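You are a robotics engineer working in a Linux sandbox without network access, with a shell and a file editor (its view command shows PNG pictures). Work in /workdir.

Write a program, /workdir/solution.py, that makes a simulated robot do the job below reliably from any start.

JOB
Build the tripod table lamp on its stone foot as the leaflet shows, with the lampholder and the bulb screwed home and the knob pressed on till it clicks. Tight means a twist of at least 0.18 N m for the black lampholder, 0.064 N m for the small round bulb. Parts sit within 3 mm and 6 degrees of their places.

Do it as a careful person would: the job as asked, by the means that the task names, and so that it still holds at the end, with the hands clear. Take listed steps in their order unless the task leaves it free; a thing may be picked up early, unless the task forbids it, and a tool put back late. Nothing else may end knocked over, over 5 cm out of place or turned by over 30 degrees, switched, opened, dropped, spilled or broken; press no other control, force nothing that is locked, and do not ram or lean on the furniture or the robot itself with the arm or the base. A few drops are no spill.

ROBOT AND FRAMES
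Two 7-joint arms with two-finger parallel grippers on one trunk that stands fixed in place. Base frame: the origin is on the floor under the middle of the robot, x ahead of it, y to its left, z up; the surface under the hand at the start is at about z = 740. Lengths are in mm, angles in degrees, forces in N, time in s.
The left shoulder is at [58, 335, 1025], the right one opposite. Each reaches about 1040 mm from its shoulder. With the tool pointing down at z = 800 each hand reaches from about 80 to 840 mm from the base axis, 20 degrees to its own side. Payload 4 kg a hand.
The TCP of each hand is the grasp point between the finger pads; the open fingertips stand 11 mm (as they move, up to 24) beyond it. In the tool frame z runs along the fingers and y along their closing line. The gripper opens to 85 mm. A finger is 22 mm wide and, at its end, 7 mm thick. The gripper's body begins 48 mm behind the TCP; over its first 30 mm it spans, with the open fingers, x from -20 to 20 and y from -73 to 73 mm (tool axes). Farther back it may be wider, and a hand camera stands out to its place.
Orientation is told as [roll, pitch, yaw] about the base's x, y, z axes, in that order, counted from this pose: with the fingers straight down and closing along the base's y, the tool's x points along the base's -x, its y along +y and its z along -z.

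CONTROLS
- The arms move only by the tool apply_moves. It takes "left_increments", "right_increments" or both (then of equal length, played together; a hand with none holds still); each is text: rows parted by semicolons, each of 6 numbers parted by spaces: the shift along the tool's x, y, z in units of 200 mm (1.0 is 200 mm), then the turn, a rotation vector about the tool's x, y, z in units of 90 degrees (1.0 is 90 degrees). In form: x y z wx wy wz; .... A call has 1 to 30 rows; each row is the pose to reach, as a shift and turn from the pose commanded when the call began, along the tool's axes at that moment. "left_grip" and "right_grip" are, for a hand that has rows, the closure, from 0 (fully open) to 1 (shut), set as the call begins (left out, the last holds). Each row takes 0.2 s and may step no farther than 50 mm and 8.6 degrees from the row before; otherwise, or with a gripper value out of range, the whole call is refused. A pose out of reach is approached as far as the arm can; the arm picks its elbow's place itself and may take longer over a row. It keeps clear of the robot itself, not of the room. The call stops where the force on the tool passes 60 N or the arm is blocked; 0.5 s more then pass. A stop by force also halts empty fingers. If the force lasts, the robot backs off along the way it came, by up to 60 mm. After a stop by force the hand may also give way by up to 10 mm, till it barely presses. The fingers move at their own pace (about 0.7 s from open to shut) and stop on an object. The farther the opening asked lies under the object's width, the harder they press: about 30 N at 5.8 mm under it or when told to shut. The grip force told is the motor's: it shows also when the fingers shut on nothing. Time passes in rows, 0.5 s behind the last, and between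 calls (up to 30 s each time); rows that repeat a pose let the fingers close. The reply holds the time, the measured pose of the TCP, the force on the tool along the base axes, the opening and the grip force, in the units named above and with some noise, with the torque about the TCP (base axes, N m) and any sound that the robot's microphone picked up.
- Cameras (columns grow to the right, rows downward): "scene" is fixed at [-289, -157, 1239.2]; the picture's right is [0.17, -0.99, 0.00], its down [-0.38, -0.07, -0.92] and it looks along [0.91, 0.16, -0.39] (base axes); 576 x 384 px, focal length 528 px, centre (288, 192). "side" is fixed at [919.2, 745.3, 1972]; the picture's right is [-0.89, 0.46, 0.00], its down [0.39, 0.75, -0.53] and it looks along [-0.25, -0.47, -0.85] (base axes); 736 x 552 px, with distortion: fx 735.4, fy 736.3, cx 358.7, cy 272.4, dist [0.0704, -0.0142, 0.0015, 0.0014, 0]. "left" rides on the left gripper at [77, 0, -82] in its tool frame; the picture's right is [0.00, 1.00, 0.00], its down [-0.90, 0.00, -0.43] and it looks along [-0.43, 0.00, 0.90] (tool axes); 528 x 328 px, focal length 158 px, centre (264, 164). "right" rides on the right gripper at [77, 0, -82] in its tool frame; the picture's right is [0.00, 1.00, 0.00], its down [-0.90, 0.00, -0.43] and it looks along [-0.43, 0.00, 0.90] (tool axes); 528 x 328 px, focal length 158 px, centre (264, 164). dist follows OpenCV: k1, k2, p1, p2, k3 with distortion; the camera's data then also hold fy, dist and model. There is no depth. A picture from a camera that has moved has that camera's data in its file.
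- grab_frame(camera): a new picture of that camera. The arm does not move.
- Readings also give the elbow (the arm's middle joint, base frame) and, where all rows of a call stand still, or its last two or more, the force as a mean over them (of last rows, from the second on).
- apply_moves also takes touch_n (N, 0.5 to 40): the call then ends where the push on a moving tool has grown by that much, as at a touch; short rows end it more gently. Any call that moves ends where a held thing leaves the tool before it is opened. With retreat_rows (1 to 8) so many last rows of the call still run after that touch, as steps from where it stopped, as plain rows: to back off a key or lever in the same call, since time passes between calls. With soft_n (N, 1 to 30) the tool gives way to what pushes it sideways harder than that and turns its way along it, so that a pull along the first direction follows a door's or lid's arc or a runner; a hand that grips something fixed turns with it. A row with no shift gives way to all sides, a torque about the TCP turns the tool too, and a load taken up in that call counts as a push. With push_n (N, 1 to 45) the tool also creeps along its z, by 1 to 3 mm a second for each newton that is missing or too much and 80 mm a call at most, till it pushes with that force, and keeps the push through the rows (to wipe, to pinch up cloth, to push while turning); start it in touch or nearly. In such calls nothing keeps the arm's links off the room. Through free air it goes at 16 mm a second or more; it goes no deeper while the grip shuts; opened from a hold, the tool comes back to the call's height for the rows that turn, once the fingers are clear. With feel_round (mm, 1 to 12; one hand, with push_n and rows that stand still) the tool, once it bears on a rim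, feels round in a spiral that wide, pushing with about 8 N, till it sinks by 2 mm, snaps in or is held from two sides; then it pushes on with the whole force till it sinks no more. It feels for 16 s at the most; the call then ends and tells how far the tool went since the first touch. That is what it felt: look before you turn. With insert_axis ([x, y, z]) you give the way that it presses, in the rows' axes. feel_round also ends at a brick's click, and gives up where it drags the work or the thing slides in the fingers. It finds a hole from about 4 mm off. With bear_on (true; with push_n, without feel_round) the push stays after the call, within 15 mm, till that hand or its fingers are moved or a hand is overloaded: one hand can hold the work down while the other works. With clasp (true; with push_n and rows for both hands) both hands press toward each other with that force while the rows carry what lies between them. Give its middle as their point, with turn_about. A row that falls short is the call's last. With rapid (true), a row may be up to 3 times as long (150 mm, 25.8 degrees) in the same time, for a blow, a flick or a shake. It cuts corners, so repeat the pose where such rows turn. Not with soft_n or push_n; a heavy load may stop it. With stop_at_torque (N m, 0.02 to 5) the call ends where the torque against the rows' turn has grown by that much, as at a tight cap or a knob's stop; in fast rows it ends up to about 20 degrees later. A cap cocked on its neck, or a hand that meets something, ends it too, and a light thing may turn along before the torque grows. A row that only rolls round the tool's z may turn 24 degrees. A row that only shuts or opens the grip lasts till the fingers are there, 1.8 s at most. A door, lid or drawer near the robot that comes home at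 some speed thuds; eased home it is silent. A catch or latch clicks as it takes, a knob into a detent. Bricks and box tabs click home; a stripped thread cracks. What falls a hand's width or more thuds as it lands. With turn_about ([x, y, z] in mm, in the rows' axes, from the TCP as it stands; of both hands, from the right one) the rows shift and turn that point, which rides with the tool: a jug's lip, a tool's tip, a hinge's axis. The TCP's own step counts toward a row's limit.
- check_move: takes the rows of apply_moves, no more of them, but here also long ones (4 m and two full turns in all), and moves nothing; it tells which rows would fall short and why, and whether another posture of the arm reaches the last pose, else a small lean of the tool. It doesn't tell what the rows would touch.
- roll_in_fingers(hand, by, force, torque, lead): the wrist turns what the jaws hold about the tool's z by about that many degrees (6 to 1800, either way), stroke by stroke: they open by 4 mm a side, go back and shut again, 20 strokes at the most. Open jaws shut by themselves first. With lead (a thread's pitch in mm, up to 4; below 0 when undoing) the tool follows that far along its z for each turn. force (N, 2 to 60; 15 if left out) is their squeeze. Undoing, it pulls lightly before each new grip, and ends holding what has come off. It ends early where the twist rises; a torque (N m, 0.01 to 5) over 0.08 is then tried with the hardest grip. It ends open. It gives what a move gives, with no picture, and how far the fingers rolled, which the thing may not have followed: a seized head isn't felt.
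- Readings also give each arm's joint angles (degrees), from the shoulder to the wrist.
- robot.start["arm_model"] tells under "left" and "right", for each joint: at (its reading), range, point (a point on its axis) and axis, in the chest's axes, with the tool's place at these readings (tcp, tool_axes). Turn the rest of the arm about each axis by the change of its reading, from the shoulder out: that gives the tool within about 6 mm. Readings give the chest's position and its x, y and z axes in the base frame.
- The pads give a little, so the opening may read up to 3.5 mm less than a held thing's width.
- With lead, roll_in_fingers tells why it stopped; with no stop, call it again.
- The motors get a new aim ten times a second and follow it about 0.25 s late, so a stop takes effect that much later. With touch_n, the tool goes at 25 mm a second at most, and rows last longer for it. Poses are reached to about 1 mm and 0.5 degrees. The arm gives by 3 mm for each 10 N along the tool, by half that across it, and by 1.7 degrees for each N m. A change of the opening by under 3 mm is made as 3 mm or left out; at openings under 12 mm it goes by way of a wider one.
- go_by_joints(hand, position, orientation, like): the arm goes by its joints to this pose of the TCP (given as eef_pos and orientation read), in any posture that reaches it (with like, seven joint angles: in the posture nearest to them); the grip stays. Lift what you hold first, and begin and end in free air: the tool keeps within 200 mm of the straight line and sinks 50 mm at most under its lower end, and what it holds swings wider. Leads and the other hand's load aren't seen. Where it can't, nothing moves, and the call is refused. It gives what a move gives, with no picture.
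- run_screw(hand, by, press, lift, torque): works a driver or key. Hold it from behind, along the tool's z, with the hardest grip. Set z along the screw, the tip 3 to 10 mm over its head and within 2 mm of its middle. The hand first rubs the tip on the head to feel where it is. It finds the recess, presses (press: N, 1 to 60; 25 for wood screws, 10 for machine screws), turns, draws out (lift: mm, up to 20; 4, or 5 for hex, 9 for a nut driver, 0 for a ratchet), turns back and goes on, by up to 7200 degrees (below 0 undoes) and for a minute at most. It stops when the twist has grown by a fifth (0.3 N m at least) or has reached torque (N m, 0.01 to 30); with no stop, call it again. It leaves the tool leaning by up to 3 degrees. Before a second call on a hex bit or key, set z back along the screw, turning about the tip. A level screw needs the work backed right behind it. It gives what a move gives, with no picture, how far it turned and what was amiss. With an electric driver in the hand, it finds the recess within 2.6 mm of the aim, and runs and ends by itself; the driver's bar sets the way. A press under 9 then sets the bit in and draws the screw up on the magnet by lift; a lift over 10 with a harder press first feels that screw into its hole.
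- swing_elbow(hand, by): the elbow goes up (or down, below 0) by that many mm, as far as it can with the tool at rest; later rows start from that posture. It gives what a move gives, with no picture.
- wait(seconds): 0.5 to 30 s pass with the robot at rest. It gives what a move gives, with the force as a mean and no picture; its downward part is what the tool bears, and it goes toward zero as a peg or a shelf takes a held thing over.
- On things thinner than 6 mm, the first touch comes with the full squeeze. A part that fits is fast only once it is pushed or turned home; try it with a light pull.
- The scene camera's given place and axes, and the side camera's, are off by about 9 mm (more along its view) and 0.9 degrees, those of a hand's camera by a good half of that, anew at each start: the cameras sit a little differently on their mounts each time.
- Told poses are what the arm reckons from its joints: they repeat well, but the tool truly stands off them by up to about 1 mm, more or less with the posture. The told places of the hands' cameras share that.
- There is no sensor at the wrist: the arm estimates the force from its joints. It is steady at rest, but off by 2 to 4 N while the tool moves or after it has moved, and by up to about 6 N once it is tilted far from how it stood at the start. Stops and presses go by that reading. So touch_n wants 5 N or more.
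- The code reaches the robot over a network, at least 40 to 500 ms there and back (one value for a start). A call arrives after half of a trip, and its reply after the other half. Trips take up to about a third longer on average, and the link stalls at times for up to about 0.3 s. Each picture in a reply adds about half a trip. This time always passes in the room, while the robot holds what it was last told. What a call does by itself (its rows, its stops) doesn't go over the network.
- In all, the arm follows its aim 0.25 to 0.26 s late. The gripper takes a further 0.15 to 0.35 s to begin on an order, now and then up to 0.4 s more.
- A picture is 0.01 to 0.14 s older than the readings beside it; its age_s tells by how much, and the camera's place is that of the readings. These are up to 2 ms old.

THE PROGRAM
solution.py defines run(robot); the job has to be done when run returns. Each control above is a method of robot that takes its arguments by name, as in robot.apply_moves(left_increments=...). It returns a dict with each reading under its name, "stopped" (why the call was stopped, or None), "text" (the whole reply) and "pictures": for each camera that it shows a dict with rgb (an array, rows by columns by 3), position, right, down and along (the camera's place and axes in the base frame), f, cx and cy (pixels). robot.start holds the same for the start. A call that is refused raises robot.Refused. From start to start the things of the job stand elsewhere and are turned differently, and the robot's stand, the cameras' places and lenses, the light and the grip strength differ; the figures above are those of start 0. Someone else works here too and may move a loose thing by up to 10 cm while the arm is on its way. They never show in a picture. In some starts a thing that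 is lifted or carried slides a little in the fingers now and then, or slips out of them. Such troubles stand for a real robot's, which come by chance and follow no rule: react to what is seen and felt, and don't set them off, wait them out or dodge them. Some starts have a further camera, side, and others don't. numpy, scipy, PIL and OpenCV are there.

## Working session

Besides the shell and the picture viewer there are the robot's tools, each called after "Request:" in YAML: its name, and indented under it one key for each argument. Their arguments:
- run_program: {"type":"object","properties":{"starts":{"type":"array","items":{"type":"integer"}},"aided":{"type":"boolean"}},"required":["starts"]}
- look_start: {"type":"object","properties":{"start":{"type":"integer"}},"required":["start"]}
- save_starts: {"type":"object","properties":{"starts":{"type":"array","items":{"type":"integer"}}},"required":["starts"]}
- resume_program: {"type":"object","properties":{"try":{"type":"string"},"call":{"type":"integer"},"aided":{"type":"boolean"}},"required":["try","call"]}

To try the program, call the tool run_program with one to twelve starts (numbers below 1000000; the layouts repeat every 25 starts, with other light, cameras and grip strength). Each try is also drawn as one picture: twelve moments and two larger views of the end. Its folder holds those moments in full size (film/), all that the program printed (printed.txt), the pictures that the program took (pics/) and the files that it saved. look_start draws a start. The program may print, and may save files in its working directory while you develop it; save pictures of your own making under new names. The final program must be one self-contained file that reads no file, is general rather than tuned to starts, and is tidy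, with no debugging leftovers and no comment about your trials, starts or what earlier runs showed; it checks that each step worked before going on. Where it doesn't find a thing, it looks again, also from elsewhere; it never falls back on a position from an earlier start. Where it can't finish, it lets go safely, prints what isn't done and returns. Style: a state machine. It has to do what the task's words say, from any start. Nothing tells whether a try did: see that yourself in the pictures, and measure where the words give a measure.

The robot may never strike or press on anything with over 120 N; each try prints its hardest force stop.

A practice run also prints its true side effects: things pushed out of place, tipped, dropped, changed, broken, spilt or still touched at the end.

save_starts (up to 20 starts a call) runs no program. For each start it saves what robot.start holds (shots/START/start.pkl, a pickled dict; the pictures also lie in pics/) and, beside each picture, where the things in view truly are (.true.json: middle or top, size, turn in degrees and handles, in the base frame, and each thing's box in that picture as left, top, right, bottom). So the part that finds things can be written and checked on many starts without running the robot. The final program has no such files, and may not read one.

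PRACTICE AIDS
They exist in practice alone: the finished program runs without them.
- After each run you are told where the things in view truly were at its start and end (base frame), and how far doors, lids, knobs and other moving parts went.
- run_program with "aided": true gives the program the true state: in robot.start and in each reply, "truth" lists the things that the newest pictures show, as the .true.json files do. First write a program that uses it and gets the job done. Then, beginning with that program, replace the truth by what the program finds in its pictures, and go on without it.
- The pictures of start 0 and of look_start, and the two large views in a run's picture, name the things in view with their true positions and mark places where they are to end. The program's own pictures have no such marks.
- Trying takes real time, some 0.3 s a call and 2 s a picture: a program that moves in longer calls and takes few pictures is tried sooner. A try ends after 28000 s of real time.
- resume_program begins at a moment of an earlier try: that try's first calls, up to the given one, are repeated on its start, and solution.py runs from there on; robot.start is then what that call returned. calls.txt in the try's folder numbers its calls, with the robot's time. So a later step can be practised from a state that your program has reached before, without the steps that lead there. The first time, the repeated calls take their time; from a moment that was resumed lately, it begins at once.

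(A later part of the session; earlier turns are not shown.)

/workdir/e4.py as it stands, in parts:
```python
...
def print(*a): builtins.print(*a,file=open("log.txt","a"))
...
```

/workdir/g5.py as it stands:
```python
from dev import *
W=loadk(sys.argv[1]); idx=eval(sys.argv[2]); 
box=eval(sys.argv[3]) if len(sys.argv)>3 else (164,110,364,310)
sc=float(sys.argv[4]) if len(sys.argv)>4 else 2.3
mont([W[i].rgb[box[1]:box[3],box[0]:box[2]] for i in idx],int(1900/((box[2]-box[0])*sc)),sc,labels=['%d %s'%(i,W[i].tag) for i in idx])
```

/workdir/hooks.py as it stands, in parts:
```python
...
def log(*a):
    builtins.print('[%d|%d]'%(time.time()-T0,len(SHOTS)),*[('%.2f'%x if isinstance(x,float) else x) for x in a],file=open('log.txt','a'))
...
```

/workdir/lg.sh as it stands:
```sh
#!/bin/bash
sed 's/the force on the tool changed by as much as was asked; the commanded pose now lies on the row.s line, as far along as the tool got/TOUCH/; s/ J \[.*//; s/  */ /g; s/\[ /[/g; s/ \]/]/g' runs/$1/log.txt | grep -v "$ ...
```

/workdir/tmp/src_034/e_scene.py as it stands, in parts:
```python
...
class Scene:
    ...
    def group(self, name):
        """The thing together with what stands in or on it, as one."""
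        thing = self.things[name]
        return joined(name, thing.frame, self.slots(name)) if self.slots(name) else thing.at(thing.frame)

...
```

Request:
run_program:
  starts: [176,180,181,194,177,183,185,186]

```text
start 176: the program ran to its end; ended at 1502 s after 725 calls; force stops 0; side effects: none; picture: runs/035_start176/film.png
truly, at the start (base frame, mm): stone lamp foot middle [727.0, -220.0, 825.0], turned -123.0 degrees; oak lamp leg middle [649.0, 18.0, 804.0], turned -142.0 degrees; oak lamp leg middle [675.0, -15.0, 804.0], turned -142.0 degrees; oak lamp leg middle [701.0, -48.0, 804.0], turned -142.0 degrees; brass leg collar middle [800.0, 80.0, 748.0], turned -91.0 degrees; walnut bead middle [407.0, -138.0, 766.0], turned -129.0 degrees; brass neck sleeve middle [369.0, -184.0, 766.0], turned -129.0 degrees; brass lamp cup middle [598.0, -82.0, 746.0], turned 47.0 degrees; cream cover sleeve middle [457.0, -178.0, 774.0], turned -129.0 degrees; opal diffuser tube middle [703.0, 136.0, 786.0], turned -127.0 degrees; navy lampshade middle [546.0, -372.0, 787.0], turned -120.0 degrees; black lampholder middle [419.0, -225.0, 775.0], turned -129.0 degrees; small round bulb middle [381.0, -271.0, 779.0], turned -129.0 degrees; black dimmer knob middle [331.0, -231.0, 766.0], turned -129.0 degrees; lamp fittings board middle [394.0, -204.0, 753.0], turned -129.0 degrees
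truly, at the end (base frame, mm): stone lamp foot middle [673.0, -241.0, 825.0], turned -125.0 degrees; oak lamp leg middle [645.0, -254.0, 805.0], turned -155.0 degrees; oak lamp leg middle [676.0, -211.0, 805.0], turned 85.0 degrees; oak lamp leg middle [698.0, -258.0, 805.0], turned -35.0 degrees; brass leg collar middle [674.0, -241.0, 857.0], turned 171.0 degrees; walnut bead middle [673.0, -241.0, 873.0], turned -84.0 degrees; brass neck sleeve middle [674.0, -241.0, 889.0], turned -18.0 degrees; brass lamp cup middle [674.0, -241.0, 904.0], turned -29.0 degrees; cream cover sleeve middle [673.0, -240.0, 916.0], turned 144.0 degrees; opal diffuser tube middle [673.0, -241.0, 946.0], turned -146.0 degrees; navy lampshade middle [674.0, -240.0, 949.0], turned -5.0 degrees; black lampholder middle [673.0, -241.0, 917.0], turned 70.0 degrees; small round bulb middle [673.0, -241.0, 950.0], turned -137.0 degrees; black dimmer knob middle [635.0, -214.0, 771.0], turned 144.0 degrees
The lamp is built.

start 180: the program ran to its end; ended at 1482 s after 636 calls; force stops 0; side effects: none; picture: runs/035_start180/film.png
truly, at the start (base frame, mm): stone lamp foot middle [643.0, -138.0, 825.0], turned -167.0 degrees; oak lamp leg middle [543.0, 72.0, 804.0], turned -134.0 degrees; oak lamp leg middle [574.0, 43.0, 804.0], turned -134.0 degrees; oak lamp leg middle [604.0, 14.0, 804.0], turned -134.0 degrees; brass leg collar middle [757.0, 56.0, 748.0], turned 45.0 degrees; walnut bead middle [353.0, -58.0, 766.0], turned -126.0 degrees; brass neck sleeve middle [317.0, -106.0, 766.0], turned -126.0 degrees; brass lamp cup middle [636.0, 210.0, 746.0], turned 58.0 degrees; cream cover sleeve middle [405.0, -96.0, 774.0], turned -126.0 degrees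; opal diffuser tube middle [496.0, -69.0, 786.0], turned -146.0 degrees; navy lampshade middle [524.0, -292.0, 787.0], turned -47.0 degrees; black lampholder middle [369.0, -144.0, 775.0], turned -126.0 degrees; small round bulb middle [334.0, -192.0, 779.0], turned -126.0 degrees; black dimmer knob middle [282.0, -154.0, 766.0], turned -126.0 degrees; leg rack middle [572.0, 41.0, 751.0], turned -134.0 degrees; lamp fittings board middle [343.0, -125.0, 753.0], turned -126.0 degrees
truly, at the end (base frame, mm): stone lamp foot middle [632.0, -129.0, 825.0], turned -143.0 degrees; oak lamp leg middle [602.0, -133.0, 805.0], turned -173.0 degrees; oak lamp leg middle [650.0, -153.0, 805.0], turned -53.0 degrees; oak lamp leg middle [644.0, -101.0, 805.0], turned 67.0 degrees; brass leg collar middle [632.0, -129.0, 857.0], turned 20.0 degrees; walnut bead middle [632.0, -129.0, 873.0], turned -43.0 degrees; brass neck sleeve middle [632.0, -130.0, 889.0], turned -44.0 degrees; brass lamp cup middle [633.0, -129.0, 904.0], turned 28.0 degrees; cream cover sleeve middle [632.0, -129.0, 916.0], turned -24.0 degrees; opal diffuser tube middle [632.0, -129.0, 946.0], turned 146.0 degrees; navy lampshade middle [632.0, -128.0, 949.0], turned -143.0 degrees; black lampholder middle [632.0, -129.0, 917.0], turned 81.0 degrees; small round bulb middle [632.0, -129.0, 950.0], turned -138.0 degrees; black dimmer knob middle [604.0, -91.0, 771.0], turned -86.0 degrees
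The lamp is built.

start 181: the program ran to its end; ended at 1220 s after 600 calls; force stops 0; side effects: none; picture: runs/035_start181/film.png
truly, at the start (base frame, mm): stone lamp foot middle [481.0, 339.0, 825.0], turned 173.0 degrees; oak lamp leg middle [277.0, 405.0, 804.0], turned -79.0 degrees; oak lamp leg middle [318.0, 413.0, 804.0], turned -79.0 degrees; oak lamp leg middle [359.0, 421.0, 804.0], turned -79.0 degrees; brass leg collar middle [287.0, 309.0, 748.0], turned -171.0 degrees; walnut bead middle [267.0, 232.0, 766.0], turned -91.0 degrees; brass neck sleeve middle [266.0, 172.0, 766.0], turned -91.0 degrees; brass lamp cup middle [413.0, 552.0, 746.0], turned 111.0 degrees; cream cover sleeve middle [331.0, 231.0, 774.0], turned -91.0 degrees; opal diffuser tube middle [343.0, 655.0, 786.0], turned 92.0 degrees; navy lampshade middle [539.0, 107.0, 787.0], turned -180.0 degrees; black lampholder middle [330.0, 171.0, 775.0], turned -91.0 degrees; small round bulb middle [329.0, 111.0, 779.0], turned -91.0 degrees; black dimmer knob middle [265.0, 112.0, 766.0], turned -91.0 degrees; lamp leaflet middle [700.0, 435.0, 873.0], turned -95.0 degrees; lamp fittings board middle [298.0, 172.0, 753.0], turned -91.0 degrees
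truly, at the end (base frame, mm): stone lamp foot middle [479.0, 339.0, 825.0], turned 171.0 degrees; oak lamp leg middle [475.0, 309.0, 805.0], turned -99.0 degrees; oak lamp leg middle [508.0, 350.0, 805.0], turned 21.0 degrees; oak lamp leg middle [456.0, 358.0, 805.0], turned 141.0 degrees; brass leg collar middle [480.0, 339.0, 857.0], turned 134.0 degrees; walnut bead middle [480.0, 339.0, 873.0], turned 174.0 degrees; brass neck sleeve middle [480.0, 338.0, 889.0], turned 171.0 degrees; brass lamp cup middle [479.0, 339.0, 904.0], turned -42.0 degrees; cream cover sleeve middle [479.0, 339.0, 916.0], turned 20.0 degrees; opal diffuser tube middle [480.0, 340.0, 946.0], turned 112.0 degrees; navy lampshade middle [480.0, 340.0, 949.0], turned 171.0 degrees; black lampholder middle [479.0, 339.0, 917.0], turned 177.0 degrees; small round bulb middle [480.0, 339.0, 950.0], turned -47.0 degrees; black dimmer knob middle [487.0, 385.0, 771.0], turned 6.0 degrees
The lamp is built.

start 194: the program ran to its end; ended at 1598 s after 709 calls; force stops 0; side effects: none; picture: runs/035_start194/film.png
truly, at the start (base frame, mm): stone lamp foot middle [465.0, 352.0, 825.0], turned -89.0 degrees; oak lamp leg middle [247.0, 430.0, 804.0], turned -88.0 degrees; oak lamp leg middle [289.0, 431.0, 804.0], turned -88.0 degrees; oak lamp leg middle [331.0, 433.0, 804.0], turned -88.0 degrees; brass leg collar middle [505.0, 470.0, 748.0], turned 91.0 degrees; walnut bead middle [238.0, 207.0, 766.0], turned -92.0 degrees; brass neck sleeve middle [236.0, 148.0, 766.0], turned -92.0 degrees; brass lamp cup middle [277.0, 601.0, 746.0], turned 105.0 degrees; cream cover sleeve middle [302.0, 205.0, 774.0], turned -92.0 degrees; opal diffuser tube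 middle [445.0, 683.0, 786.0], turned -154.0 degrees; navy lampshade middle [491.0, 155.0, 787.0], turned 93.0 degrees; black lampholder middle [300.0, 145.0, 775.0], turned -92.0 degrees; small round bulb middle [297.0, 85.0, 779.0], turned -92.0 degrees; black dimmer knob middle [233.0, 88.0, 766.0], turned -92.0 degrees; leg rack middle [289.0, 429.0, 751.0], turned -88.0 degrees; lamp fittings board middle [268.0, 146.0, 753.0], turned -92.0 degrees
truly, at the end (base frame, mm): stone lamp foot middle [466.0, 351.0, 825.0], turned -91.0 degrees; oak lamp leg middle [497.0, 350.0, 805.0], turned -1.0 degrees; oak lamp leg middle [452.0, 378.0, 805.0], turned 119.0 degrees; oak lamp leg middle [450.0, 325.0, 805.0], turned -121.0 degrees; brass leg collar middle [466.0, 350.0, 857.0], turned 87.0 degrees; walnut bead middle [466.0, 351.0, 873.0], turned -176.0 degrees; brass neck sleeve middle [466.0, 350.0, 889.0], turned -176.0 degrees; brass lamp cup middle [466.0, 350.0, 904.0], turned -44.0 degrees; cream cover sleeve middle [465.0, 350.0, 916.0], turned -151.0 degrees; opal diffuser tube middle [466.0, 351.0, 946.0], turned -140.0 degrees; navy lampshade middle [466.0, 351.0, 949.0], turned 24.0 degrees; black lampholder middle [466.0, 351.0, 917.0], turned -159.0 degrees; small round bulb middle [466.0, 351.0, 950.0], turned -52.0 degrees; black dimmer knob middle [419.0, 352.0, 771.0], turned -32.0 degrees
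The lamp is built.

start 177: the program ran to its end; ended at 1762 s after 754 calls; force stops 1, the hardest at 60 N; side effects: none; picture: runs/035_start177/film.png
truly, at the start (base frame, mm): stone lamp foot middle [638.0, -82.0, 825.0], turned -140.0 degrees; oak lamp leg middle [672.0, 134.0, 804.0], turned -129.0 degrees; oak lamp leg middle [705.0, 108.0, 804.0], turned -129.0 degrees; oak lamp leg middle [738.0, 82.0, 804.0], turned -129.0 degrees; brass leg collar middle [521.0, -6.0, 748.0], turned 13.0 degrees; walnut bead middle [403.0, -97.0, 766.0], turned -131.0 degrees; brass neck sleeve middle [364.0, -142.0, 766.0], turned -131.0 degrees; brass lamp cup middle [784.0, 214.0, 746.0], turned 168.0 degrees; cream cover sleeve middle [452.0, -138.0, 774.0], turned -131.0 degrees; opal diffuser tube middle [778.0, -26.0, 786.0], turned -1.0 degrees; navy lampshade middle [538.0, -280.0, 787.0], turned 52.0 degrees; black lampholder middle [412.0, -184.0, 775.0], turned -131.0 degrees; small round bulb middle [373.0, -229.0, 779.0], turned -131.0 degrees; black dimmer knob middle [325.0, -187.0, 766.0], turned -131.0 degrees; lamp fittings board middle [388.0, -163.0, 753.0], turned -131.0 degrees; leg rack middle [703.0, 106.0, 751.0], turned -129.0 degrees
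truly, at the end (base frame, mm): stone lamp foot middle [640.0, -105.0, 825.0], turned -144.0 degrees; oak lamp leg middle [609.0, -108.0, 805.0], turned -174.0 degrees; oak lamp leg middle [652.0, -77.0, 805.0], turned 66.0 degrees; oak lamp leg middle [657.0, -130.0, 805.0], turned -54.0 degrees; brass leg collar middle [640.0, -105.0, 857.0], turned 76.0 degrees; walnut bead middle [640.0, -106.0, 873.0], turned -43.0 degrees; brass neck sleeve middle [640.0, -106.0, 889.0], turned -82.0 degrees; brass lamp cup middle [640.0, -106.0, 904.0], turned 138.0 degrees; cream cover sleeve middle [639.0, -105.0, 916.0], turned -70.0 degrees; opal diffuser tube middle [639.0, -105.0, 946.0], turned 20.0 degrees; navy lampshade middle [640.0, -105.0, 949.0], turned -24.0 degrees; black lampholder middle [640.0, -105.0, 917.0], turned 82.0 degrees; small round bulb middle [640.0, -105.0, 950.0], turned -141.0 degrees; black dimmer knob middle [612.0, -67.0, 771.0], turned 126.0 degrees
The lamp is built.

start 183: the program ran to its end; ended at 1723 s after 720 calls; force stops 0; side effects: none; picture: runs/035_start183/film.png
truly, at the start (base frame, mm): stone lamp foot middle [690.0, -93.0, 825.0], turned 76.0 degrees; oak lamp leg middle [635.0, 177.0, 804.0], turned -132.0 degrees; oak lamp leg middle [666.0, 149.0, 804.0], turned -132.0 degrees; oak lamp leg middle [697.0, 121.0, 804.0], turned -132.0 degrees; brass leg collar middle [548.0, 33.0, 748.0], turned -33.0 degrees; walnut bead middle [456.0, 9.0, 766.0], turned -145.0 degrees; brass neck sleeve middle [407.0, -25.0, 766.0], turned -145.0 degrees; brass lamp cup middle [720.0, 247.0, 746.0], turned 27.0 degrees; cream cover sleeve middle [493.0, -43.0, 774.0], turned -145.0 degrees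; opal diffuser tube middle [856.0, 37.0, 786.0], turned 34.0 degrees; navy lampshade middle [585.0, -298.0, 787.0], turned -176.0 degrees; black lampholder middle [444.0, -78.0, 775.0], turned -145.0 degrees; small round bulb middle [395.0, -112.0, 779.0], turned -145.0 degrees; black dimmer knob middle [358.0, -60.0, 766.0], turned -145.0 degrees; lamp fittings board middle [425.0, -52.0, 753.0], turned -145.0 degrees; leg rack middle [664.0, 147.0, 751.0], turned -132.0 degrees
truly, at the end (base frame, mm): stone lamp foot middle [624.0, -49.0, 825.0], turned 68.0 degrees; oak lamp leg middle [596.0, -37.0, 805.0], turned 158.0 degrees; oak lamp leg middle [628.0, -79.0, 805.0], turned -82.0 degrees; oak lamp leg middle [648.0, -30.0, 805.0], turned 38.0 degrees; brass leg collar middle [623.0, -49.0, 857.0], turned 18.0 degrees; walnut bead middle [624.0, -50.0, 873.0], turned -70.0 degrees; brass neck sleeve middle [624.0, -49.0, 889.0], turned 109.0 degrees; brass lamp cup middle [624.0, -49.0, 904.0], turned 34.0 degrees; cream cover sleeve middle [624.0, -49.0, 916.0], turned -83.0 degrees; opal diffuser tube middle [624.0, -49.0, 946.0], turned 18.0 degrees; navy lampshade middle [624.0, -49.0, 949.0], turned -52.0 degrees; black lampholder middle [624.0, -49.0, 917.0], turned 52.0 degrees; small round bulb middle [624.0, -49.0, 950.0], turned -164.0 degrees; black dimmer knob middle [667.0, -66.0, 771.0], turned -172.0 degrees
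The lamp is built.

start 185: the program ran to its end; ended at 1314 s after 628 calls; force stops 0; side effects: none; picture: runs/035_start185/film.png
truly, at the start (base frame, mm): stone lamp foot middle [494.0, 356.0, 825.0], turned 103.0 degrees; oak lamp leg middle [274.0, 524.0, 804.0], turned -79.0 degrees; oak lamp leg middle [315.0, 532.0, 804.0], turned -79.0 degrees; oak lamp leg middle [356.0, 540.0, 804.0], turned -79.0 degrees; brass leg collar middle [509.0, 530.0, 748.0], turned -93.0 degrees; walnut bead middle [256.0, 289.0, 766.0], turned -81.0 degrees; brass neck sleeve middle [266.0, 230.0, 766.0], turned -81.0 degrees; brass lamp cup middle [383.0, 682.0, 746.0], turned 118.0 degrees; cream cover sleeve middle [319.0, 300.0, 774.0], turned -81.0 degrees; opal diffuser tube middle [275.0, 385.0, 786.0], turned 7.0 degrees; navy lampshade middle [466.0, 177.0, 787.0], turned -179.0 degrees; black lampholder middle [329.0, 241.0, 775.0], turned -81.0 degrees; small round bulb middle [339.0, 182.0, 779.0], turned -81.0 degrees; black dimmer knob middle [276.0, 171.0, 766.0], turned -81.0 degrees; lamp leaflet middle [714.0, 461.0, 873.0], turned -96.0 degrees; leg rack middle [315.0, 529.0, 751.0], turned -79.0 degrees
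truly, at the end (base frame, mm): stone lamp foot middle [493.0, 357.0, 825.0], turned 102.0 degrees; oak lamp leg middle [514.0, 334.0, 805.0], turned -48.0 degrees; oak lamp leg middle [503.0, 386.0, 805.0], turned 72.0 degrees; oak lamp leg middle [464.0, 351.0, 805.0], turned -168.0 degrees; brass leg collar middle [494.0, 357.0, 857.0], turned 7.0 degrees; walnut bead middle [494.0, 356.0, 873.0], turned 166.0 degrees; brass neck sleeve middle [493.0, 357.0, 889.0], turned 168.0 degrees; brass lamp cup middle [494.0, 357.0, 904.0], turned 34.0 degrees; cream cover sleeve middle [494.0, 356.0, 916.0], turned -169.0 degrees; opal diffuser tube middle [494.0, 357.0, 946.0], turned -117.0 degrees; navy lampshade middle [494.0, 357.0, 949.0], turned -138.0 degrees; black lampholder middle [493.0, 357.0, 917.0], turned -165.0 degrees; small round bulb middle [493.0, 357.0, 950.0], turned -69.0 degrees; black dimmer knob middle [539.0, 366.0, 771.0], turned 117.0 degrees; leg rack middle [315.0, 528.0, 751.0], turned -79.0 degrees
The lamp is built.

start 186: the program ran to its end; ended at 2290 s after 1080 calls; force stops 0; side effects: none; picture: runs/035_start186/film.png
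truly, at the start (base frame, mm): stone lamp foot middle [496.0, 365.0, 825.0], turned -178.0 degrees; oak lamp leg middle [281.0, 404.0, 804.0], turned -51.0 degrees; oak lamp leg middle [314.0, 431.0, 804.0], turned -51.0 degrees; oak lamp leg middle [347.0, 457.0, 804.0], turned -51.0 degrees; brass leg collar middle [495.0, 551.0, 748.0], turned -63.0 degrees; walnut bead middle [265.0, 242.0, 766.0], turned -84.0 degrees; brass neck sleeve middle [271.0, 183.0, 766.0], turned -84.0 degrees; brass lamp cup middle [417.0, 651.0, 746.0], turned -68.0 degrees; cream cover sleeve middle [329.0, 249.0, 774.0], turned -84.0 degrees; opal diffuser tube middle [312.0, 616.0, 786.0], turned -86.0 degrees; navy lampshade middle [589.0, 148.0, 787.0], turned -110.0 degrees; black lampholder middle [335.0, 189.0, 775.0], turned -84.0 degrees; small round bulb middle [341.0, 129.0, 779.0], turned -84.0 degrees; black dimmer knob middle [277.0, 123.0, 766.0], turned -84.0 degrees; lamp fittings board middle [303.0, 186.0, 753.0], turned -84.0 degrees; lamp leaflet middle [765.0, 503.0, 873.0], turned -92.0 degrees
truly, at the end (base frame, mm): stone lamp foot middle [495.0, 365.0, 825.0], turned 176.0 degrees; oak lamp leg middle [522.0, 378.0, 805.0], turned 26.0 degrees; oak lamp leg middle [492.0, 334.0, 805.0], turned -94.0 degrees; oak lamp leg middle [470.0, 382.0, 805.0], turned 146.0 degrees; brass leg collar middle [494.0, 365.0, 857.0], turned 37.0 degrees; walnut bead middle [495.0, 365.0, 873.0], turned 164.0 degrees; brass neck sleeve middle [494.0, 365.0, 889.0], turned 35.0 degrees; brass lamp cup middle [495.0, 365.0, 904.0], turned -150.0 degrees; cream cover sleeve middle [496.0, 365.0, 916.0], turned -155.0 degrees; opal diffuser tube middle [496.0, 365.0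, 946.0], turned -60.0 degrees; navy lampshade middle [554.0, 155.0, 787.0], turned -130.0 degrees; black lampholder middle [495.0, 365.0, 917.0], turned -165.0 degrees; small round bulb middle [495.0, 365.0, 950.0], turned -44.0 degrees; black dimmer knob middle [498.0, 412.0, 771.0], turned 11.0 degrees
Not done: shade (the foot is nowhere to be seen).
```

```bash
cd /workdir; python3 sm.py 035; ./lg.sh 035_start186 "offset\|cal " 150 | tail -60
```

```text
## 035_start176  <<#9 the foot is not where it was>> | knob:r15 25 | leg1:r25i 7 | leg2:r25i(-12) 8 | leg3:r7i(-26) 7 | coll:r35 110 | bead:r15(-14) 126 | slee:r15(-15) 142 <<#69 the sleeve has not stayed in its place>> | slee:r-25(-23) <<#69 retrieve sleeve to None [538.93 -226.12 740.] lean 0 pick -2.97 put -25.00 width 15 worth -23.96>> | slee:r25 142 | cup:r25 158 | hold:r0 S(0.6,z-7.1,0.2°,m10) 166 | cove:r25 160 | bulb:r0 185 | tube:r25 160 | shad:r25 169 169 161 <<#122 END []>>
## 035_start177  <<#11 the right hand was stopped: stopped in row 4 (right hand): the force on the tool passed its limit at 6>> | knob:r15 24 | leg1:l-25 7 | leg2:l-25(-13) 7 | leg3:r25i(-18) <<#52 the leg 3 has slid in the fingers>> 20 21 7 | coll:l25 110 | bead:l25 126 | slee:l25(-13) 142 C0.55/22 | cup:l25 158 | hold:r0 166 | cove:l25 194 160 | bulb:r0 184 | tube:r25 170 160 | shad:r25 161 <<#125 END []>>
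## 035_start180  | knob:r15(-12) <<#21 the knob is not where it was>> | knob:r15 25 | leg1:l-25 7 | leg2:r25i 8 | leg3:l-25(-13) 8 | coll:l25 110 | bead:l25 125 | slee:l25(-13) 141 | cup:r25 157 | hold:r0 166 | cove:l25 159 | bulb:r0 185 | tube:r25 160 | shad:r25 161 <<#104 END []>>
## 035_start181  | knob:l15(-14) 33 24 | leg1:l-35(-14) 8 | leg2:l-25 8 | leg3:l-15 20 7 | coll:r25 | coll:r25 109 | bead:r25(-17) 169 125 | slee:r25(-16) 142 | cup:l25 158 | hold:l0 165 | cove:l15 160 | bulb:l0 185 | tube:l25 160 | shad:l25i 161 <<#103 END []>>
## 035_start183  | knob:r15 24 | leg1:r25i 7 | leg2:r25i 8 | leg3:l-7(-14) S(2.9,z-3.6,-1.6°,m5) 20 7 | coll:r25 110 | bead:l25(-13) 170 126 | slee:r25(-13) 142 | cup:l25 158 | hold:r0 166 | cove:l25 160 | bulb:r0 185 | tube:l35 S(3.9,z-2.6,4.2°,m6) 170 160 | shad:r25i <<#105 the shade has slipped out of the fingers>> | shad:r25i 161 <<#119 END []>>
## 035_start185  | knob:l15(-15) 24 | leg1:l-15 8 | leg2:l-25 8 | leg3:l0i(-17) 20 8 C0.00/4 | coll:l25 110 | bead:r25(-24) | bead:r25(-21) 126 | slee:r25(-19) S(4.0,z-4.6,1.4°,m5) 166 S(4.8,z2.7,-2.6°,m3) 140 C0.57/22 | cup:l25 158 | hold:l0 166 | cove:l15 160 | bulb:l0 185 | tube:l15 160 | shad:l25i 161 <<#108 END []>>
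## 035_start186  | knob:l15(-14) 24 | leg1:l-25 21 20 21 20 22 21 21 7 | leg2:l-25 8 | leg3:l-15 8 | coll:l25 110 | bead:r25(-24) | bead:r25(-21) 140 125 | slee:l15(-18) 142 C0.49/26 | cup:l25 158 | hold:l0 166 | cove:l15 194 194 160 | bulb:l0 185 | tube:l25 170 160 | shad:l25 <<#115 the foot is not where it was>> <<#127 the foot is nowhere to be seen>> <<#129 the foot is not where it was>> <<#141 the foot is nowhere to be seen>> <<#143 the foot is not where it was>> <<#155 the foot is nowhere to be seen>> <<#157 the foot is not where it was>> <<#169 the foot is nowhere to be seen>> <<#171 the foot is not where it was>> <<#183 the foot is nowhere to be seen>> <<#185 the foot is not where it was>> <<#197 the foot is nowhere to be seen>> <<#197 retrieve shade to None [555.87 155.78 740.] lean 0 pick None put 24.90 width 62 worth -2.94>> <<#202 END ['shade']>>
## 035_start194  | knob:l15(-14) 33 24 | leg1:l0(-21) S(7.9,z-4.7,-4.0°,m16) 20 S(2.5,z1.5,1.0°,m5) 21 20 22 20 20 21 22 <<#31 the leg 1 does not go in>> 22 15 S(3.8,z3.1,2.4°,m5) 17 30 S(2.0,z-8.8,-1.3°,m4) 22 26 8 | leg2:l-7(-15) 7 | leg3:l-15 8 | coll:l25 110 | bead:r25(-18) 125 | slee:r25(-16) 141 | cup:l15 158 | hold:l0 166 | cove:l15 160 | bulb:l0 185 | tube:l25 160 | shad:l25i 170 S(1.5,z-0.5,0.9°,m14) 162 <<#116 END []>>
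[1192|112] grasp shade op 61.90 off [-0.09 0.01 0.1] [0.14 0.1 -0.09]
[1195|113] track shade [0. 0.] turn 0.0 under [0. 0. 0.] margin 0.0 
[1204|114] confirm foot [0.72 0.13 0.] 1.52 0.97 122
[1216|115] track shade [-0.18 -0.1] turn 0.2 under [0.1 -0.07 0.03] margin 0.1 
[1216|115] confirm foot [0.03 0.03 0.] 0.13 0.37 24
[1216|115] TROUBLE the foot is not where it was
[1232|118] find foot [495.75 366.38 740.] 30.20 [0.91 0.46 0.43]
[1256|121] find foot [496.82 365.95 740.] 82.52 [0.9 0.24 0.31]
[1283|124] find foot [495.19 366.76 740.] 84.49 [0.88 0.38 0.22]
[1313|127] find foot [495.18 365.12 740.] 86.38 [0.84 0.38 0.29]
[1313|127] TROUBLE the foot is nowhere to be seen
[1322|128] confirm foot [0.08 -0.17 0.] 0.48 0.97 120
[1332|129] track shade [-0.3 -0.1] turn 0.2 under [0. -0. -0.03] margin 0.1 
[1332|129] confirm foot [-0.1 -0.01 0.] -0.10 0.38 29
[1332|129] TROUBLE the foot is not where it was
[1348|132] find foot [495.47 366.36 740.] 118.69 [0.91 0.44 0.24]
[1371|135] find foot [496.86 365.97 740.] 82.02 [0.91 0.24 0.21]
[1397|138] find foot [495.01 367.17 740.] 82.65 [0.86 0.37 0.25]
[1424|141] find foot [495.04 365.21 740.] 86.47 [0.83 0.35 0.25]
[1424|141] TROUBLE the foot is nowhere to be seen
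[1432|142] confirm foot [-0.35 0.12 0.] 0.19 0.97 120
[1435|143] track shade [-0.6 -0.07] turn 0.3 under [-0.06 0.04 -0.17] margin 0.2 
[1435|143] confirm foot [-0.05 -0. 0.] -0.06 0.43 32
[1435|143] TROUBLE the foot is not where it was
[1450|146] find foot [495.66 366.52 740.] 118.88 [0.9 0.41 0.39]
[1472|149] find foot [496.94 365.82 740.] 83.61 [0.89 0.33 0.36]
[1495|152] find foot [494.97 367.27 740.] 82.47 [0.84 0.37 0.22]
[1515|155] find foot [495.15 365.46 740.] 86.08 [0.83 0.33 0.24]
[1515|155] TROUBLE the foot is nowhere to be seen
[1523|156] confirm foot [0.36 -0.36 0.] -0.26 0.95 122
[1533|157] track shade [-0.78 -0.1] turn 0.3 under [-0.2 0.14 -0.22] margin 1.0 
[1534|157] confirm foot [-0.09 -0.02 0.] -0.15 0.36 25
[1534|157] TROUBLE the foot is not where it was
[1548|160] find foot [494.69 366.99 740.] 78.62 [0.92 0.43 0.43]
[1569|163] find foot [496.75 365.98 740.] 83.14 [0.91 0.31 0.29]
[1592|166] find foot [495.06 367.17 740.] 82.65 [0.86 0.37 0.23]
[1620|169] find foot [495.07 365.08 740.] 86.15 [0.85 0.34 0.21]
[1620|169] TROUBLE the foot is nowhere to be seen
[1628|170] confirm foot [-0.63 0.79 0.] 0.17 0.97 124
[1631|171] track shade [-0.9 -0.1] turn 0.2 under [-0.45 0.3 -0.28] margin 1.7 
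[1631|171] confirm foot [-0.01 -0.05 0.] -0.06 0.40 31
[1631|171] TROUBLE the foot is not where it was
[1645|174] find foot [495.54 366.24 740.] 118.79 [0.89 0.46 0.41]
[1666|177] find foot [496.89 365.76 740.] 83.36 [0.89 0.36 0.33]
[1686|180] find foot [494.92 367.24 740.] 82.28 [0.84 0.28 0.25]
[1706|183] find foot [495.11 365.52 740.] 87.96 [0.83 0.35 0.24]
[1706|183] TROUBLE the foot is nowhere to be seen
[1713|184] confirm foot [0.55 -0.87 0.] 0.45 0.90 124
[1724|185] track shade [-1.27 0.] turn 0.3 under [-0.55 0.35 -0.52] margin 2.9 
[1724|185] confirm foot [0. 0.02 0.] 0.01 0.49 27
[1724|185] TROUBLE the foot is not where it was
[1739|188] find foot [486.72 364.72 740.] 108.94 [0.64 0.46 0.42]
[1760|191] find foot [497.78 364.97 740.] 90.13 [0.92 0.26 0.23]
[1786|194] find foot [495.86 366.12 740.] 84.35 [0.88 0.28 0.23]
[1812|197] find foot [495.94 364.55 740.] 86.44 [0.83 0.34 0.26]
[1812|197] TROUBLE the foot is nowhere to be seen
[1814|197] retrieve shade to None [555.87 155.78 740.] lean 0 pick None put 24.90 width 62 worth -2.94
[1849|202] examine shade 1.60 [554.63 155.27 787.5] lean 0.0 axis [0. 0. 1.]
[1850|202] ends [267.29 -62.22]
[1854|202] END ['shade']
```

```bash
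cd /workdir; cat tr.sh; ./lg.sh 035_start177 "offset" 170 | head -32; grep -n "passed its limit" -B14 -A8 runs/035_start177/trace.txt | cut -c1-250; python3 g5.py runs/035_start186 "[113,114,115,116]" "(0,0,528,328)" 0.9
```

```text
#!/bin/bash
# tr.sh RUN from to
awk -v a=$2 -v b=$3 '/^[0-9]+ /{n=$1} n>=a && n<=b' runs/$1/trace.txt | grep -v " wait \|grab_frame" | tr '\n' '~' | sed 's/~ *=>/ =>/g; s/~ *!!/ !!/g' | tr '~' '\n' | sed 's/apply_moves//; s/_increments//; s/ T\[[^]]*\]//; s/  */ /g; s/\[ /[/g; s/ \]/]/g; s/the force on the tool changed by as much as was asked; the commanded pose now lies on the row.s line, as far along as the tool got/TOUCH/' | cut -c1-${4:-280}
[12|1] overview [644.15 -86.08 740.] [0.79]
[26|4] find foot [637.2 -83. 740.] 10.91 [1.9 0.45 0.67]
[32|4] find leaflet [840.7 -215.61 740.] 131.35 [1.66 1.16 0.89]
[33|4] find shade [536.92 -280.23 740.] -37.72 [1.68 0.59 0.39]
[44|4] find board [389.23 -164.62 740.] -130.73 [1.47 0.52 0.57]
[56|4] find rack [701.7 106.46 740.] 71.12 [1.17 1.14 0.49]
[57|4] find tube [777.21 -25.35 740.] -0.00 [1.81 1.8 0.61]
[57|4] find cup [782.4 213.39 740.] -0.00 [1.76 0.93 1.76]
[58|4] find collar [519.42 -6.28 740.] -0.00 [1.76 1.75 0.45]
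[83|7] find rack [702.75 105.17 740.] -128.36 [1.74 1.09 0.65]
[124|11] cal foot [638.13 -82.05 740.] 10.50 0.77 460
[125|11] cal shade [538.11 -280.04 740.] -38.05 0.88 310
[125|11] cal board [387.77 -162.86 740.] -130.87 0.94 1323
[125|11] cal tube [778.4 -24.87 740.] 0.00 0.90 493
[125|11] cal cup [784.28 216.15 740.] -0.00 0.80 210
[125|11] cal collar [521.09 -5.45 740.] 0.00 0.96 225
[125|11] cal rack [703.28 105.98 740.] -128.45 0.93 516
[125|11] mount right [2.09 5.64 -2.25 0.07 -0.29 0.02 -0.22]
[130|11] TROUBLE the right hand was stopped: stopped in row 4 (right hand): the force on the tool passed its limit at 60 N (the readings are from after the stop); the com
[140|12] overview [684.15 -118.08 740.] [0.78]
[153|15] find foot [683.7 -113.64 740.] 10.24 [1.9 0.55 0.62]
[180|19] cal foot [683.85 -113.5 740.] 10.27 0.98 421
[180|19] cal shade [538.01 -279.99 740.] -37.97 0.92 325
[180|19] cal board [387.78 -162.78 740.] -130.92 0.94 1222
[180|19] cal tube [778.39 -24.54 740.] 0.00 0.91 505
[181|19] cal cup [783.83 216.21 740.] -0.00 0.83 208
[181|19] cal collar [521.35 -5.3 740.] -0.00 0.99 194
[181|19] cal rack [703.05 106.36 740.] -128.40 0.92 537
[181|19] mount right [2.16 5.72 -2.3 0.11 -0.32 0.03 -0.24]
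[186|20] confirm foot [-0.33 -0.12 0.] -0.04 1.00 92
[186|20] shaft [2.24 64.92 2.08]
[193|20] site 6.33 [-29.51 5.39 0.] 0.00 -33.54 13
85-53 apply_moves {'right_increments': '8 rows -> [  18.72    0.   -106.18    0.      0.      0.  ]'}
86-      => t157.8 p[333.6, -192.8, 954.4] o[0.1, 10.2, -152.9] F[0.2, 0.6, -1.8] T[0.11, 0.09, -0.06] op85.3 J[ 16   0 -11 126   0  43   1]
87-54 apply_moves {'right_increments': '9 rows -> [280.03  38.26  49.38  -1.1   14.99   3.49]'}
88-      => t160.3 p[605.3, -97.1, 954.4] o[0.0, 24.9, -156.4] F[0.8, -0.5, -0.5] T[0.19, 0.14, 0.15] op85.3 J[17 28 -9 94  8 34 -6]
89-55 apply_moves {'touch_n': 15, 'right_increments': '4 rows -> [-25.7    0.    55.12   0.     0.     0.  ]'}
90-      => t163.6 p[604.7, -97.5, 893.2] o[0.0, 24.9, -156.4] F[0.6, -0.1, -1.0] T[0.18, 0.03, 0.3] op85.3 J[18 33 -7 99  9 24 -7]
91-56 wait {'seconds': 0.5}
92-57 grab_frame #10
93-58 apply_moves {'right_increments': '4 rows -> [ 25.74   0.   -55.21   0.     0.     0.  ]'}
94-      => t168.6 p[604.4, -97.4, 954.5] o[0.0, 25.0, -156.4] F[1.8, -0.1, -1.8] T[0.09, 0.26, 0.26] op85.3 J[17 28 -9 94  8 34 -6]
95-59 apply_moves {'right_increments': '10 rows -> [ 17.21  29.67   8.02  25.38   0.   -54.42]'}
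96-      => t171.3 p[634.1, -117.5, 953.6] o[0.0, 25.1, -96.6] F[0.4, 0.5, 0.8] T[0.16, 0.23, 0.21] op85.3 J[-11  46 -40  70   6  61  64]
97-60 apply_moves {'touch_n': 15, 'right_increments': '4 rows -> [-25.7    0.    55.12   0.     0.     0.  ]'}
98-      => t174.3 p[634.1, -117.9, 910.9] o[1.2, 25.3, -96.6] F[-1.2, -1.1, 1.2] T[0.16, 0.19, 0.13] op85.6 J[-12  48 -40  75   7  53  65]
99:      !! stops so far: 1, the hardest at 60 N | stopped in row 4 (right hand): the force on the tool passed its limit at 60 N (the readings are from after the stop); the commanded pose is now the measured one
100-61 wait {'seconds': 1.0}
101-      !! stops so far: 1, the hardest at 60 N
102-62 apply_moves {'right_increments': '3 rows -> [ 12.82   0.57 -27.12   0.98   0.     0.46]'}
103-      => t177.4 p[635.1, -117.2, 941.3] o[-0.5, 25.1, -97.0] F[0.8, -0.7, -0.1] T[0.37, 0.19, 0.13] op85.3 J[-11  47 -40  70   6  60  65]
104-      !! stops so far: 1, the hardest at 60 N
105-63 apply_moves {'right_increments': '8 rows -> [  85.1   -0.  -180.     0.     0.     0. ]'}
106-      => t179.8 p[636.8, -117.8, 1140.4] o[-0.5, 25.1, -97.1] F[1.0, 1.6, 1.4] T[-0.03, 0.21, 0.15] op85.3 J[ -4  42 -40  38   4  93  60]
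107-      !! stops so far: 1, the hardest at 60 N
```

View /workdir/tmp/m.png

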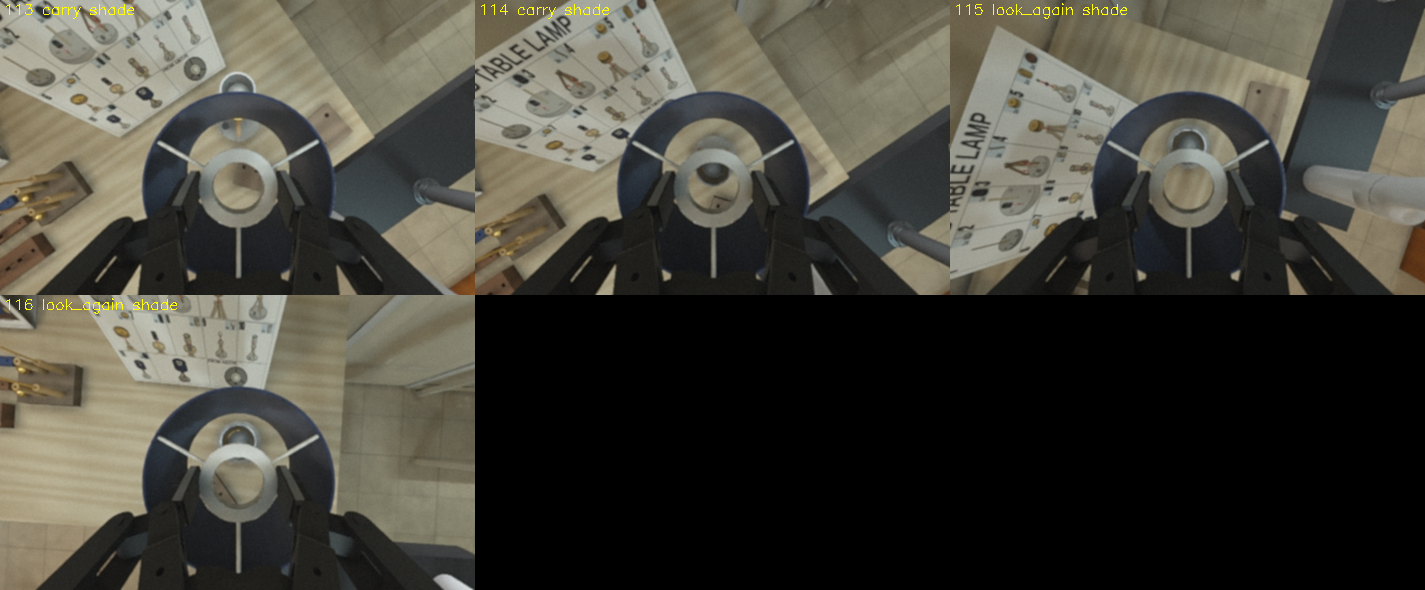

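```bash
cd /workdir; for r in runs/02[0-9]_* runs/03[0-9]_*; do [ -f $r/log.txt ] && grep -B1 "not where it was" $r/log.txt | grep "confirm\|neighbour" | head -2 | sed "s|^|${r:5} |; s/  */ /g" | cut -c1-110; done; echo; ./lg.sh 035_start176 "offset\|cal " 150 | grep -A22 "===== sleeve" | head -26; ./lg.sh 035_start180 "offset\|cal " 150 | grep -A16 "===== knob" | head -22; python3 - <<'E'
import glob,re,numpy as np
R=[]
for f in glob.glob('runs/03[5]_*/log.txt')+glob.glob('runs/026_*/log.txt'):
    for l in open(f):
        m=re.match(r'\[\d+\|(\d+)\] confirm (\S+( \d)?) \[.*\] +(\S+) (\S+) (\d+)$',l.strip())
        if m: R.append((float(m.group(5)),int(m.group(6)),m.group(2),f[5:17],m.group(1)))
R.sort(); print(len(R)); print([r for r in R if r[0]<0.66 and r[1]>=15 and '186' not in r[3]])
E
```

```text
022_start100 [826|75] confirm foot [0.2 2.43 0. ] 2.87 0.22 205
022_start112 [414|40] neighbour cover 0.22 72
022_start117 [458|47] confirm collar [-0.03 0.01 0. ] 0.00 0.05 42
023_start108 [320|49] neighbour holder 0.11 38
024_start108 [206|13] confirm foot [ 0.65 -2.95 0. ] 7.08 0.06 62
025_start103 [113|12] confirm board [ 0.03 -0.1 0. ] 0.24 0.49 51
025_start103 [131|16] confirm knob [-0.03 -0.04 0. ] 0.00 17
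025_start115 [73|9] confirm foot [-5.43 -5.34 0. ] 1.13 0.00 92
025_start117 [264|20] confirm foot [-1.29 -2.38 0. ] 2.75 0.10 78
026_start126 [296|13] confirm foot [ 6.06 -7.08 0. ] -1.53 0.14 74
026_start131 [124|11] neighbour holder 0.06 41
026_start141 [482|66] confirm holder [ 0.03 -0.24 0. ] 0.01 41
026_start147 [717|69] confirm cup [ 0.14 -0. 0. ] 0.00 0.04 61
026_start147 [1028|84] confirm foot [-0.25 2.26 0. ] 0.26 0.55 201
029_start135 [106|19] confirm rack [-1.88 -2.74 0. ] 2.32 0.51 171
029_start141 [403|76] neighbour cup 0.26 81
032_start150 [467|40] neighbour holder 0.33 15
033_start160 [675|54] confirm collar [0.01 0.03 0. ] -0.01 0.48 56
034_start161 [185|22] confirm leg 1 [-0.07 0.81 0. ] 0.32 0.39 55
034_start161 [256|29] confirm leg 1 [0.23 0.57 0. ] 0.37 0.48 55
034_start163 [702|102] neighbour shade 0.21 55
035_start176 [93|9] confirm foot [-1.26 6.55 0. ] 4.08 0.04 92
035_start180 [259|21] confirm knob [-0.18 0.41 0. ] 0.00 17
035_start186 [1216|115] confirm foot [0.03 0.03 0. ] 0.13 0.37 24
035_start186 [1332|129] confirm foot [-0.1 -0.01 0. ] -0.10 0.38 29

[488|58] ===== sleeve right 15.00 0.00 -15.10
[491|59] confirm board [0.17 -0.36 0.] 0.00 0.96 183
[491|59] confirm sleeve [-0.18 0.06 0.] 1.00 24
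[496|60] confirm board [-0.17 0.2 0.] -0.03 0.95 183
[496|60] confirm sleeve [0.56 -0.07 0.] 0.90 31
[499|60] grasp sleeve op 14.40 off [-0.19 0.3 -0.6] [0.04 0. -0.15]
[502|61] track sleeve [0.55 -0.38] turn -0.5 under [0.1 -0.14 0.48] margin 0.2 
[508|62] confirm foot [0.29 0.23 0.] 0.41 0.90 199
[512|63] track sleeve [-1.45 2.43] turn 1.3 under [-0.12 -0.03 -2.64] margin 3.3 
[512|63] confirm foot [0.02 -0.07 0.] -0.19 0.75 173
[523|63] try sleeve level 141.6 off [0.48 0.05] F [-1.3 -0.6 1.4]
[527|64] confirm foot [0.61 -0.15 0.] -0.00 0.76 207
[527|64] check sleeve [0.63 0.57 -0.64] [0.83 0.55 0.] 0.63 27
[546|69] examine sleeve 1.71 [675.69 -237.93 888.8] lean 22.0 axis [-0.22 -0.3 0.93]
[546|69] TROUBLE the sleeve has not stayed in its place
[552|69] ===== sleeve right -25.00 0.00 -23.96
[552|69] retrieve sleeve to None [538.93 -226.12 740.] lean 0 pick -2.97 put -25.00 width 15 worth -23.96
[557|70] confirm sleeve [-0.65 -1.83 0.] 0.23 0.86 28
[559|71] confirm sleeve [-0.77 -0.05 0.] 0.06 0.74 26
[564|71] grasp sleeve op 14.10 off [0.14 -0.58 -0.2] [-0.67 -0.08 0.23]
[567|72] track sleeve [-0.28 0.1] turn 0.7 under [0.02 0.03 -0.04] margin 0.1 
[616|77] examine sleeve 2.27 [534.31 -229.75 747.85] lean 0.0 axis [0. 0. 1.]
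[617|77] ===== sleeve right 25.00 0.00 -7.42
[623|78] confirm sleeve [-0.7 -0.19 0.] -0.00 0.74 34
[628|79] confirm sleeve [0.7 0.02 0.] 0.00 0.89 37
[631|79] grasp sleeve op 14.40 off [0.29 0.19 0.14] [-0.08 0.2 0.18]
[244|20] ===== knob right 15.00 0.00 -12.52
[259|21] confirm board [1.34 -0.46 0.] 0.20 0.88 273
[259|21] confirm knob [-0.18 0.41 0.] 0.00 17
[259|21] TROUBLE the knob is not where it was
[297|26] examine knob 1.84 [337.47 -129.27 766.07] lean 0.8 axis [-0. -0.01 1.]
[298|26] ends [3. -20.96]
[298|26] ===== knob right 15.00 0.00 -9.88
[305|27] confirm knob [0.01 0.03 0.] 0.02 1.00 17
[310|28] confirm knob [0. 0.2 0.] 0.04 0.84 26
[314|28] grasp knob op 22.00 off [0.03 -0.09 0.24] [0.9 -0.05 0.25]
[316|29] track knob [-1.43 0.73] turn 1.9 under [-0.18 0.13 -0.94] margin 0.9 
[322|30] confirm foot [1.28 0.02 0.] 0.07 1.00 115
[329|31] track knob [1.15 -0.83] turn -0.9 under [0.41 0.06 1.04] margin 0.6 
[329|31] confirm foot [-0.08 -0.12 0.] -0.09 0.95 96
[336|31] try knob level 25.3 off [-0.16 0.36] F [-0.3 -0.3 3.5]
[342|31] pressed right p [605.2 -91.3 804.7] d [-0.34 0.85 0.] F [-1.2 -0.6 5.5] op 0.00 g 24.80 stop stopped in row 20 (right hand): TOUCH ['heard: s
[346|32] confirm foot [0.07 0.18 0.] 0.04 0.98 132
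[346|32] check knob [-0.82 0.44 -0.57] [-0.29 0.69 -0.] 1.00 17
[346|32] ===== leg 1 left -25.00 0.00 -9.38
[359|33] confirm rack [-0.78 -0.63 0.] 0.14 0.94 172
[359|33] confirm leg 1 [0.18 -0.21 0.] 0.85 44
[363|34] confirm rack [0.38 0.14 0.] 0.05 0.94 153
1300
[(0.04, 61, 'cup', '026_start147', '69'), (0.04, 92, 'foot', '035_start176', '9'), (0.14, 74, 'foot', '026_start126', '13'), (0.54, 57, 'foot', '026_start147', '111'), (0.55, 201, 'foot', '026_start147', '84'), (0.57, 140, 'board', '026_start141', '66'), (0.59, 286, 'foot', '026_start141', '103'), (0.6, 278, 'foot', '026_start126', '114'), (0.6, 295, 'foot', '026_start130', '149'), (0.61, 21, 'foot', '035_start177', '124'), (0.61, 191, 'foot', '026_start141', '86'), (0.61, 287, 'foot', '026_start145', '91'), (0.61, 301, 'foot', '035_start185', '108'), (0.62, 274, 'foot', '035_start176', '122'), (0.63, 168, 'foot', '026_start130', '120'), (0.63, 310, 'foot', '026_start147', '127'), (0.65, 48, 'foot', '026_start130', '148'), (0.65, 186, 'foot', '035_start185', '67'), (0.65, 212, 'foot', '026_start130', '121'), (0.65, 264, 'foot', '035_start177', '125'), (0.65, 297, 'foot', '026_start136', '99'), (0.65, 315, 'foot', '035_start181', '103')]
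```

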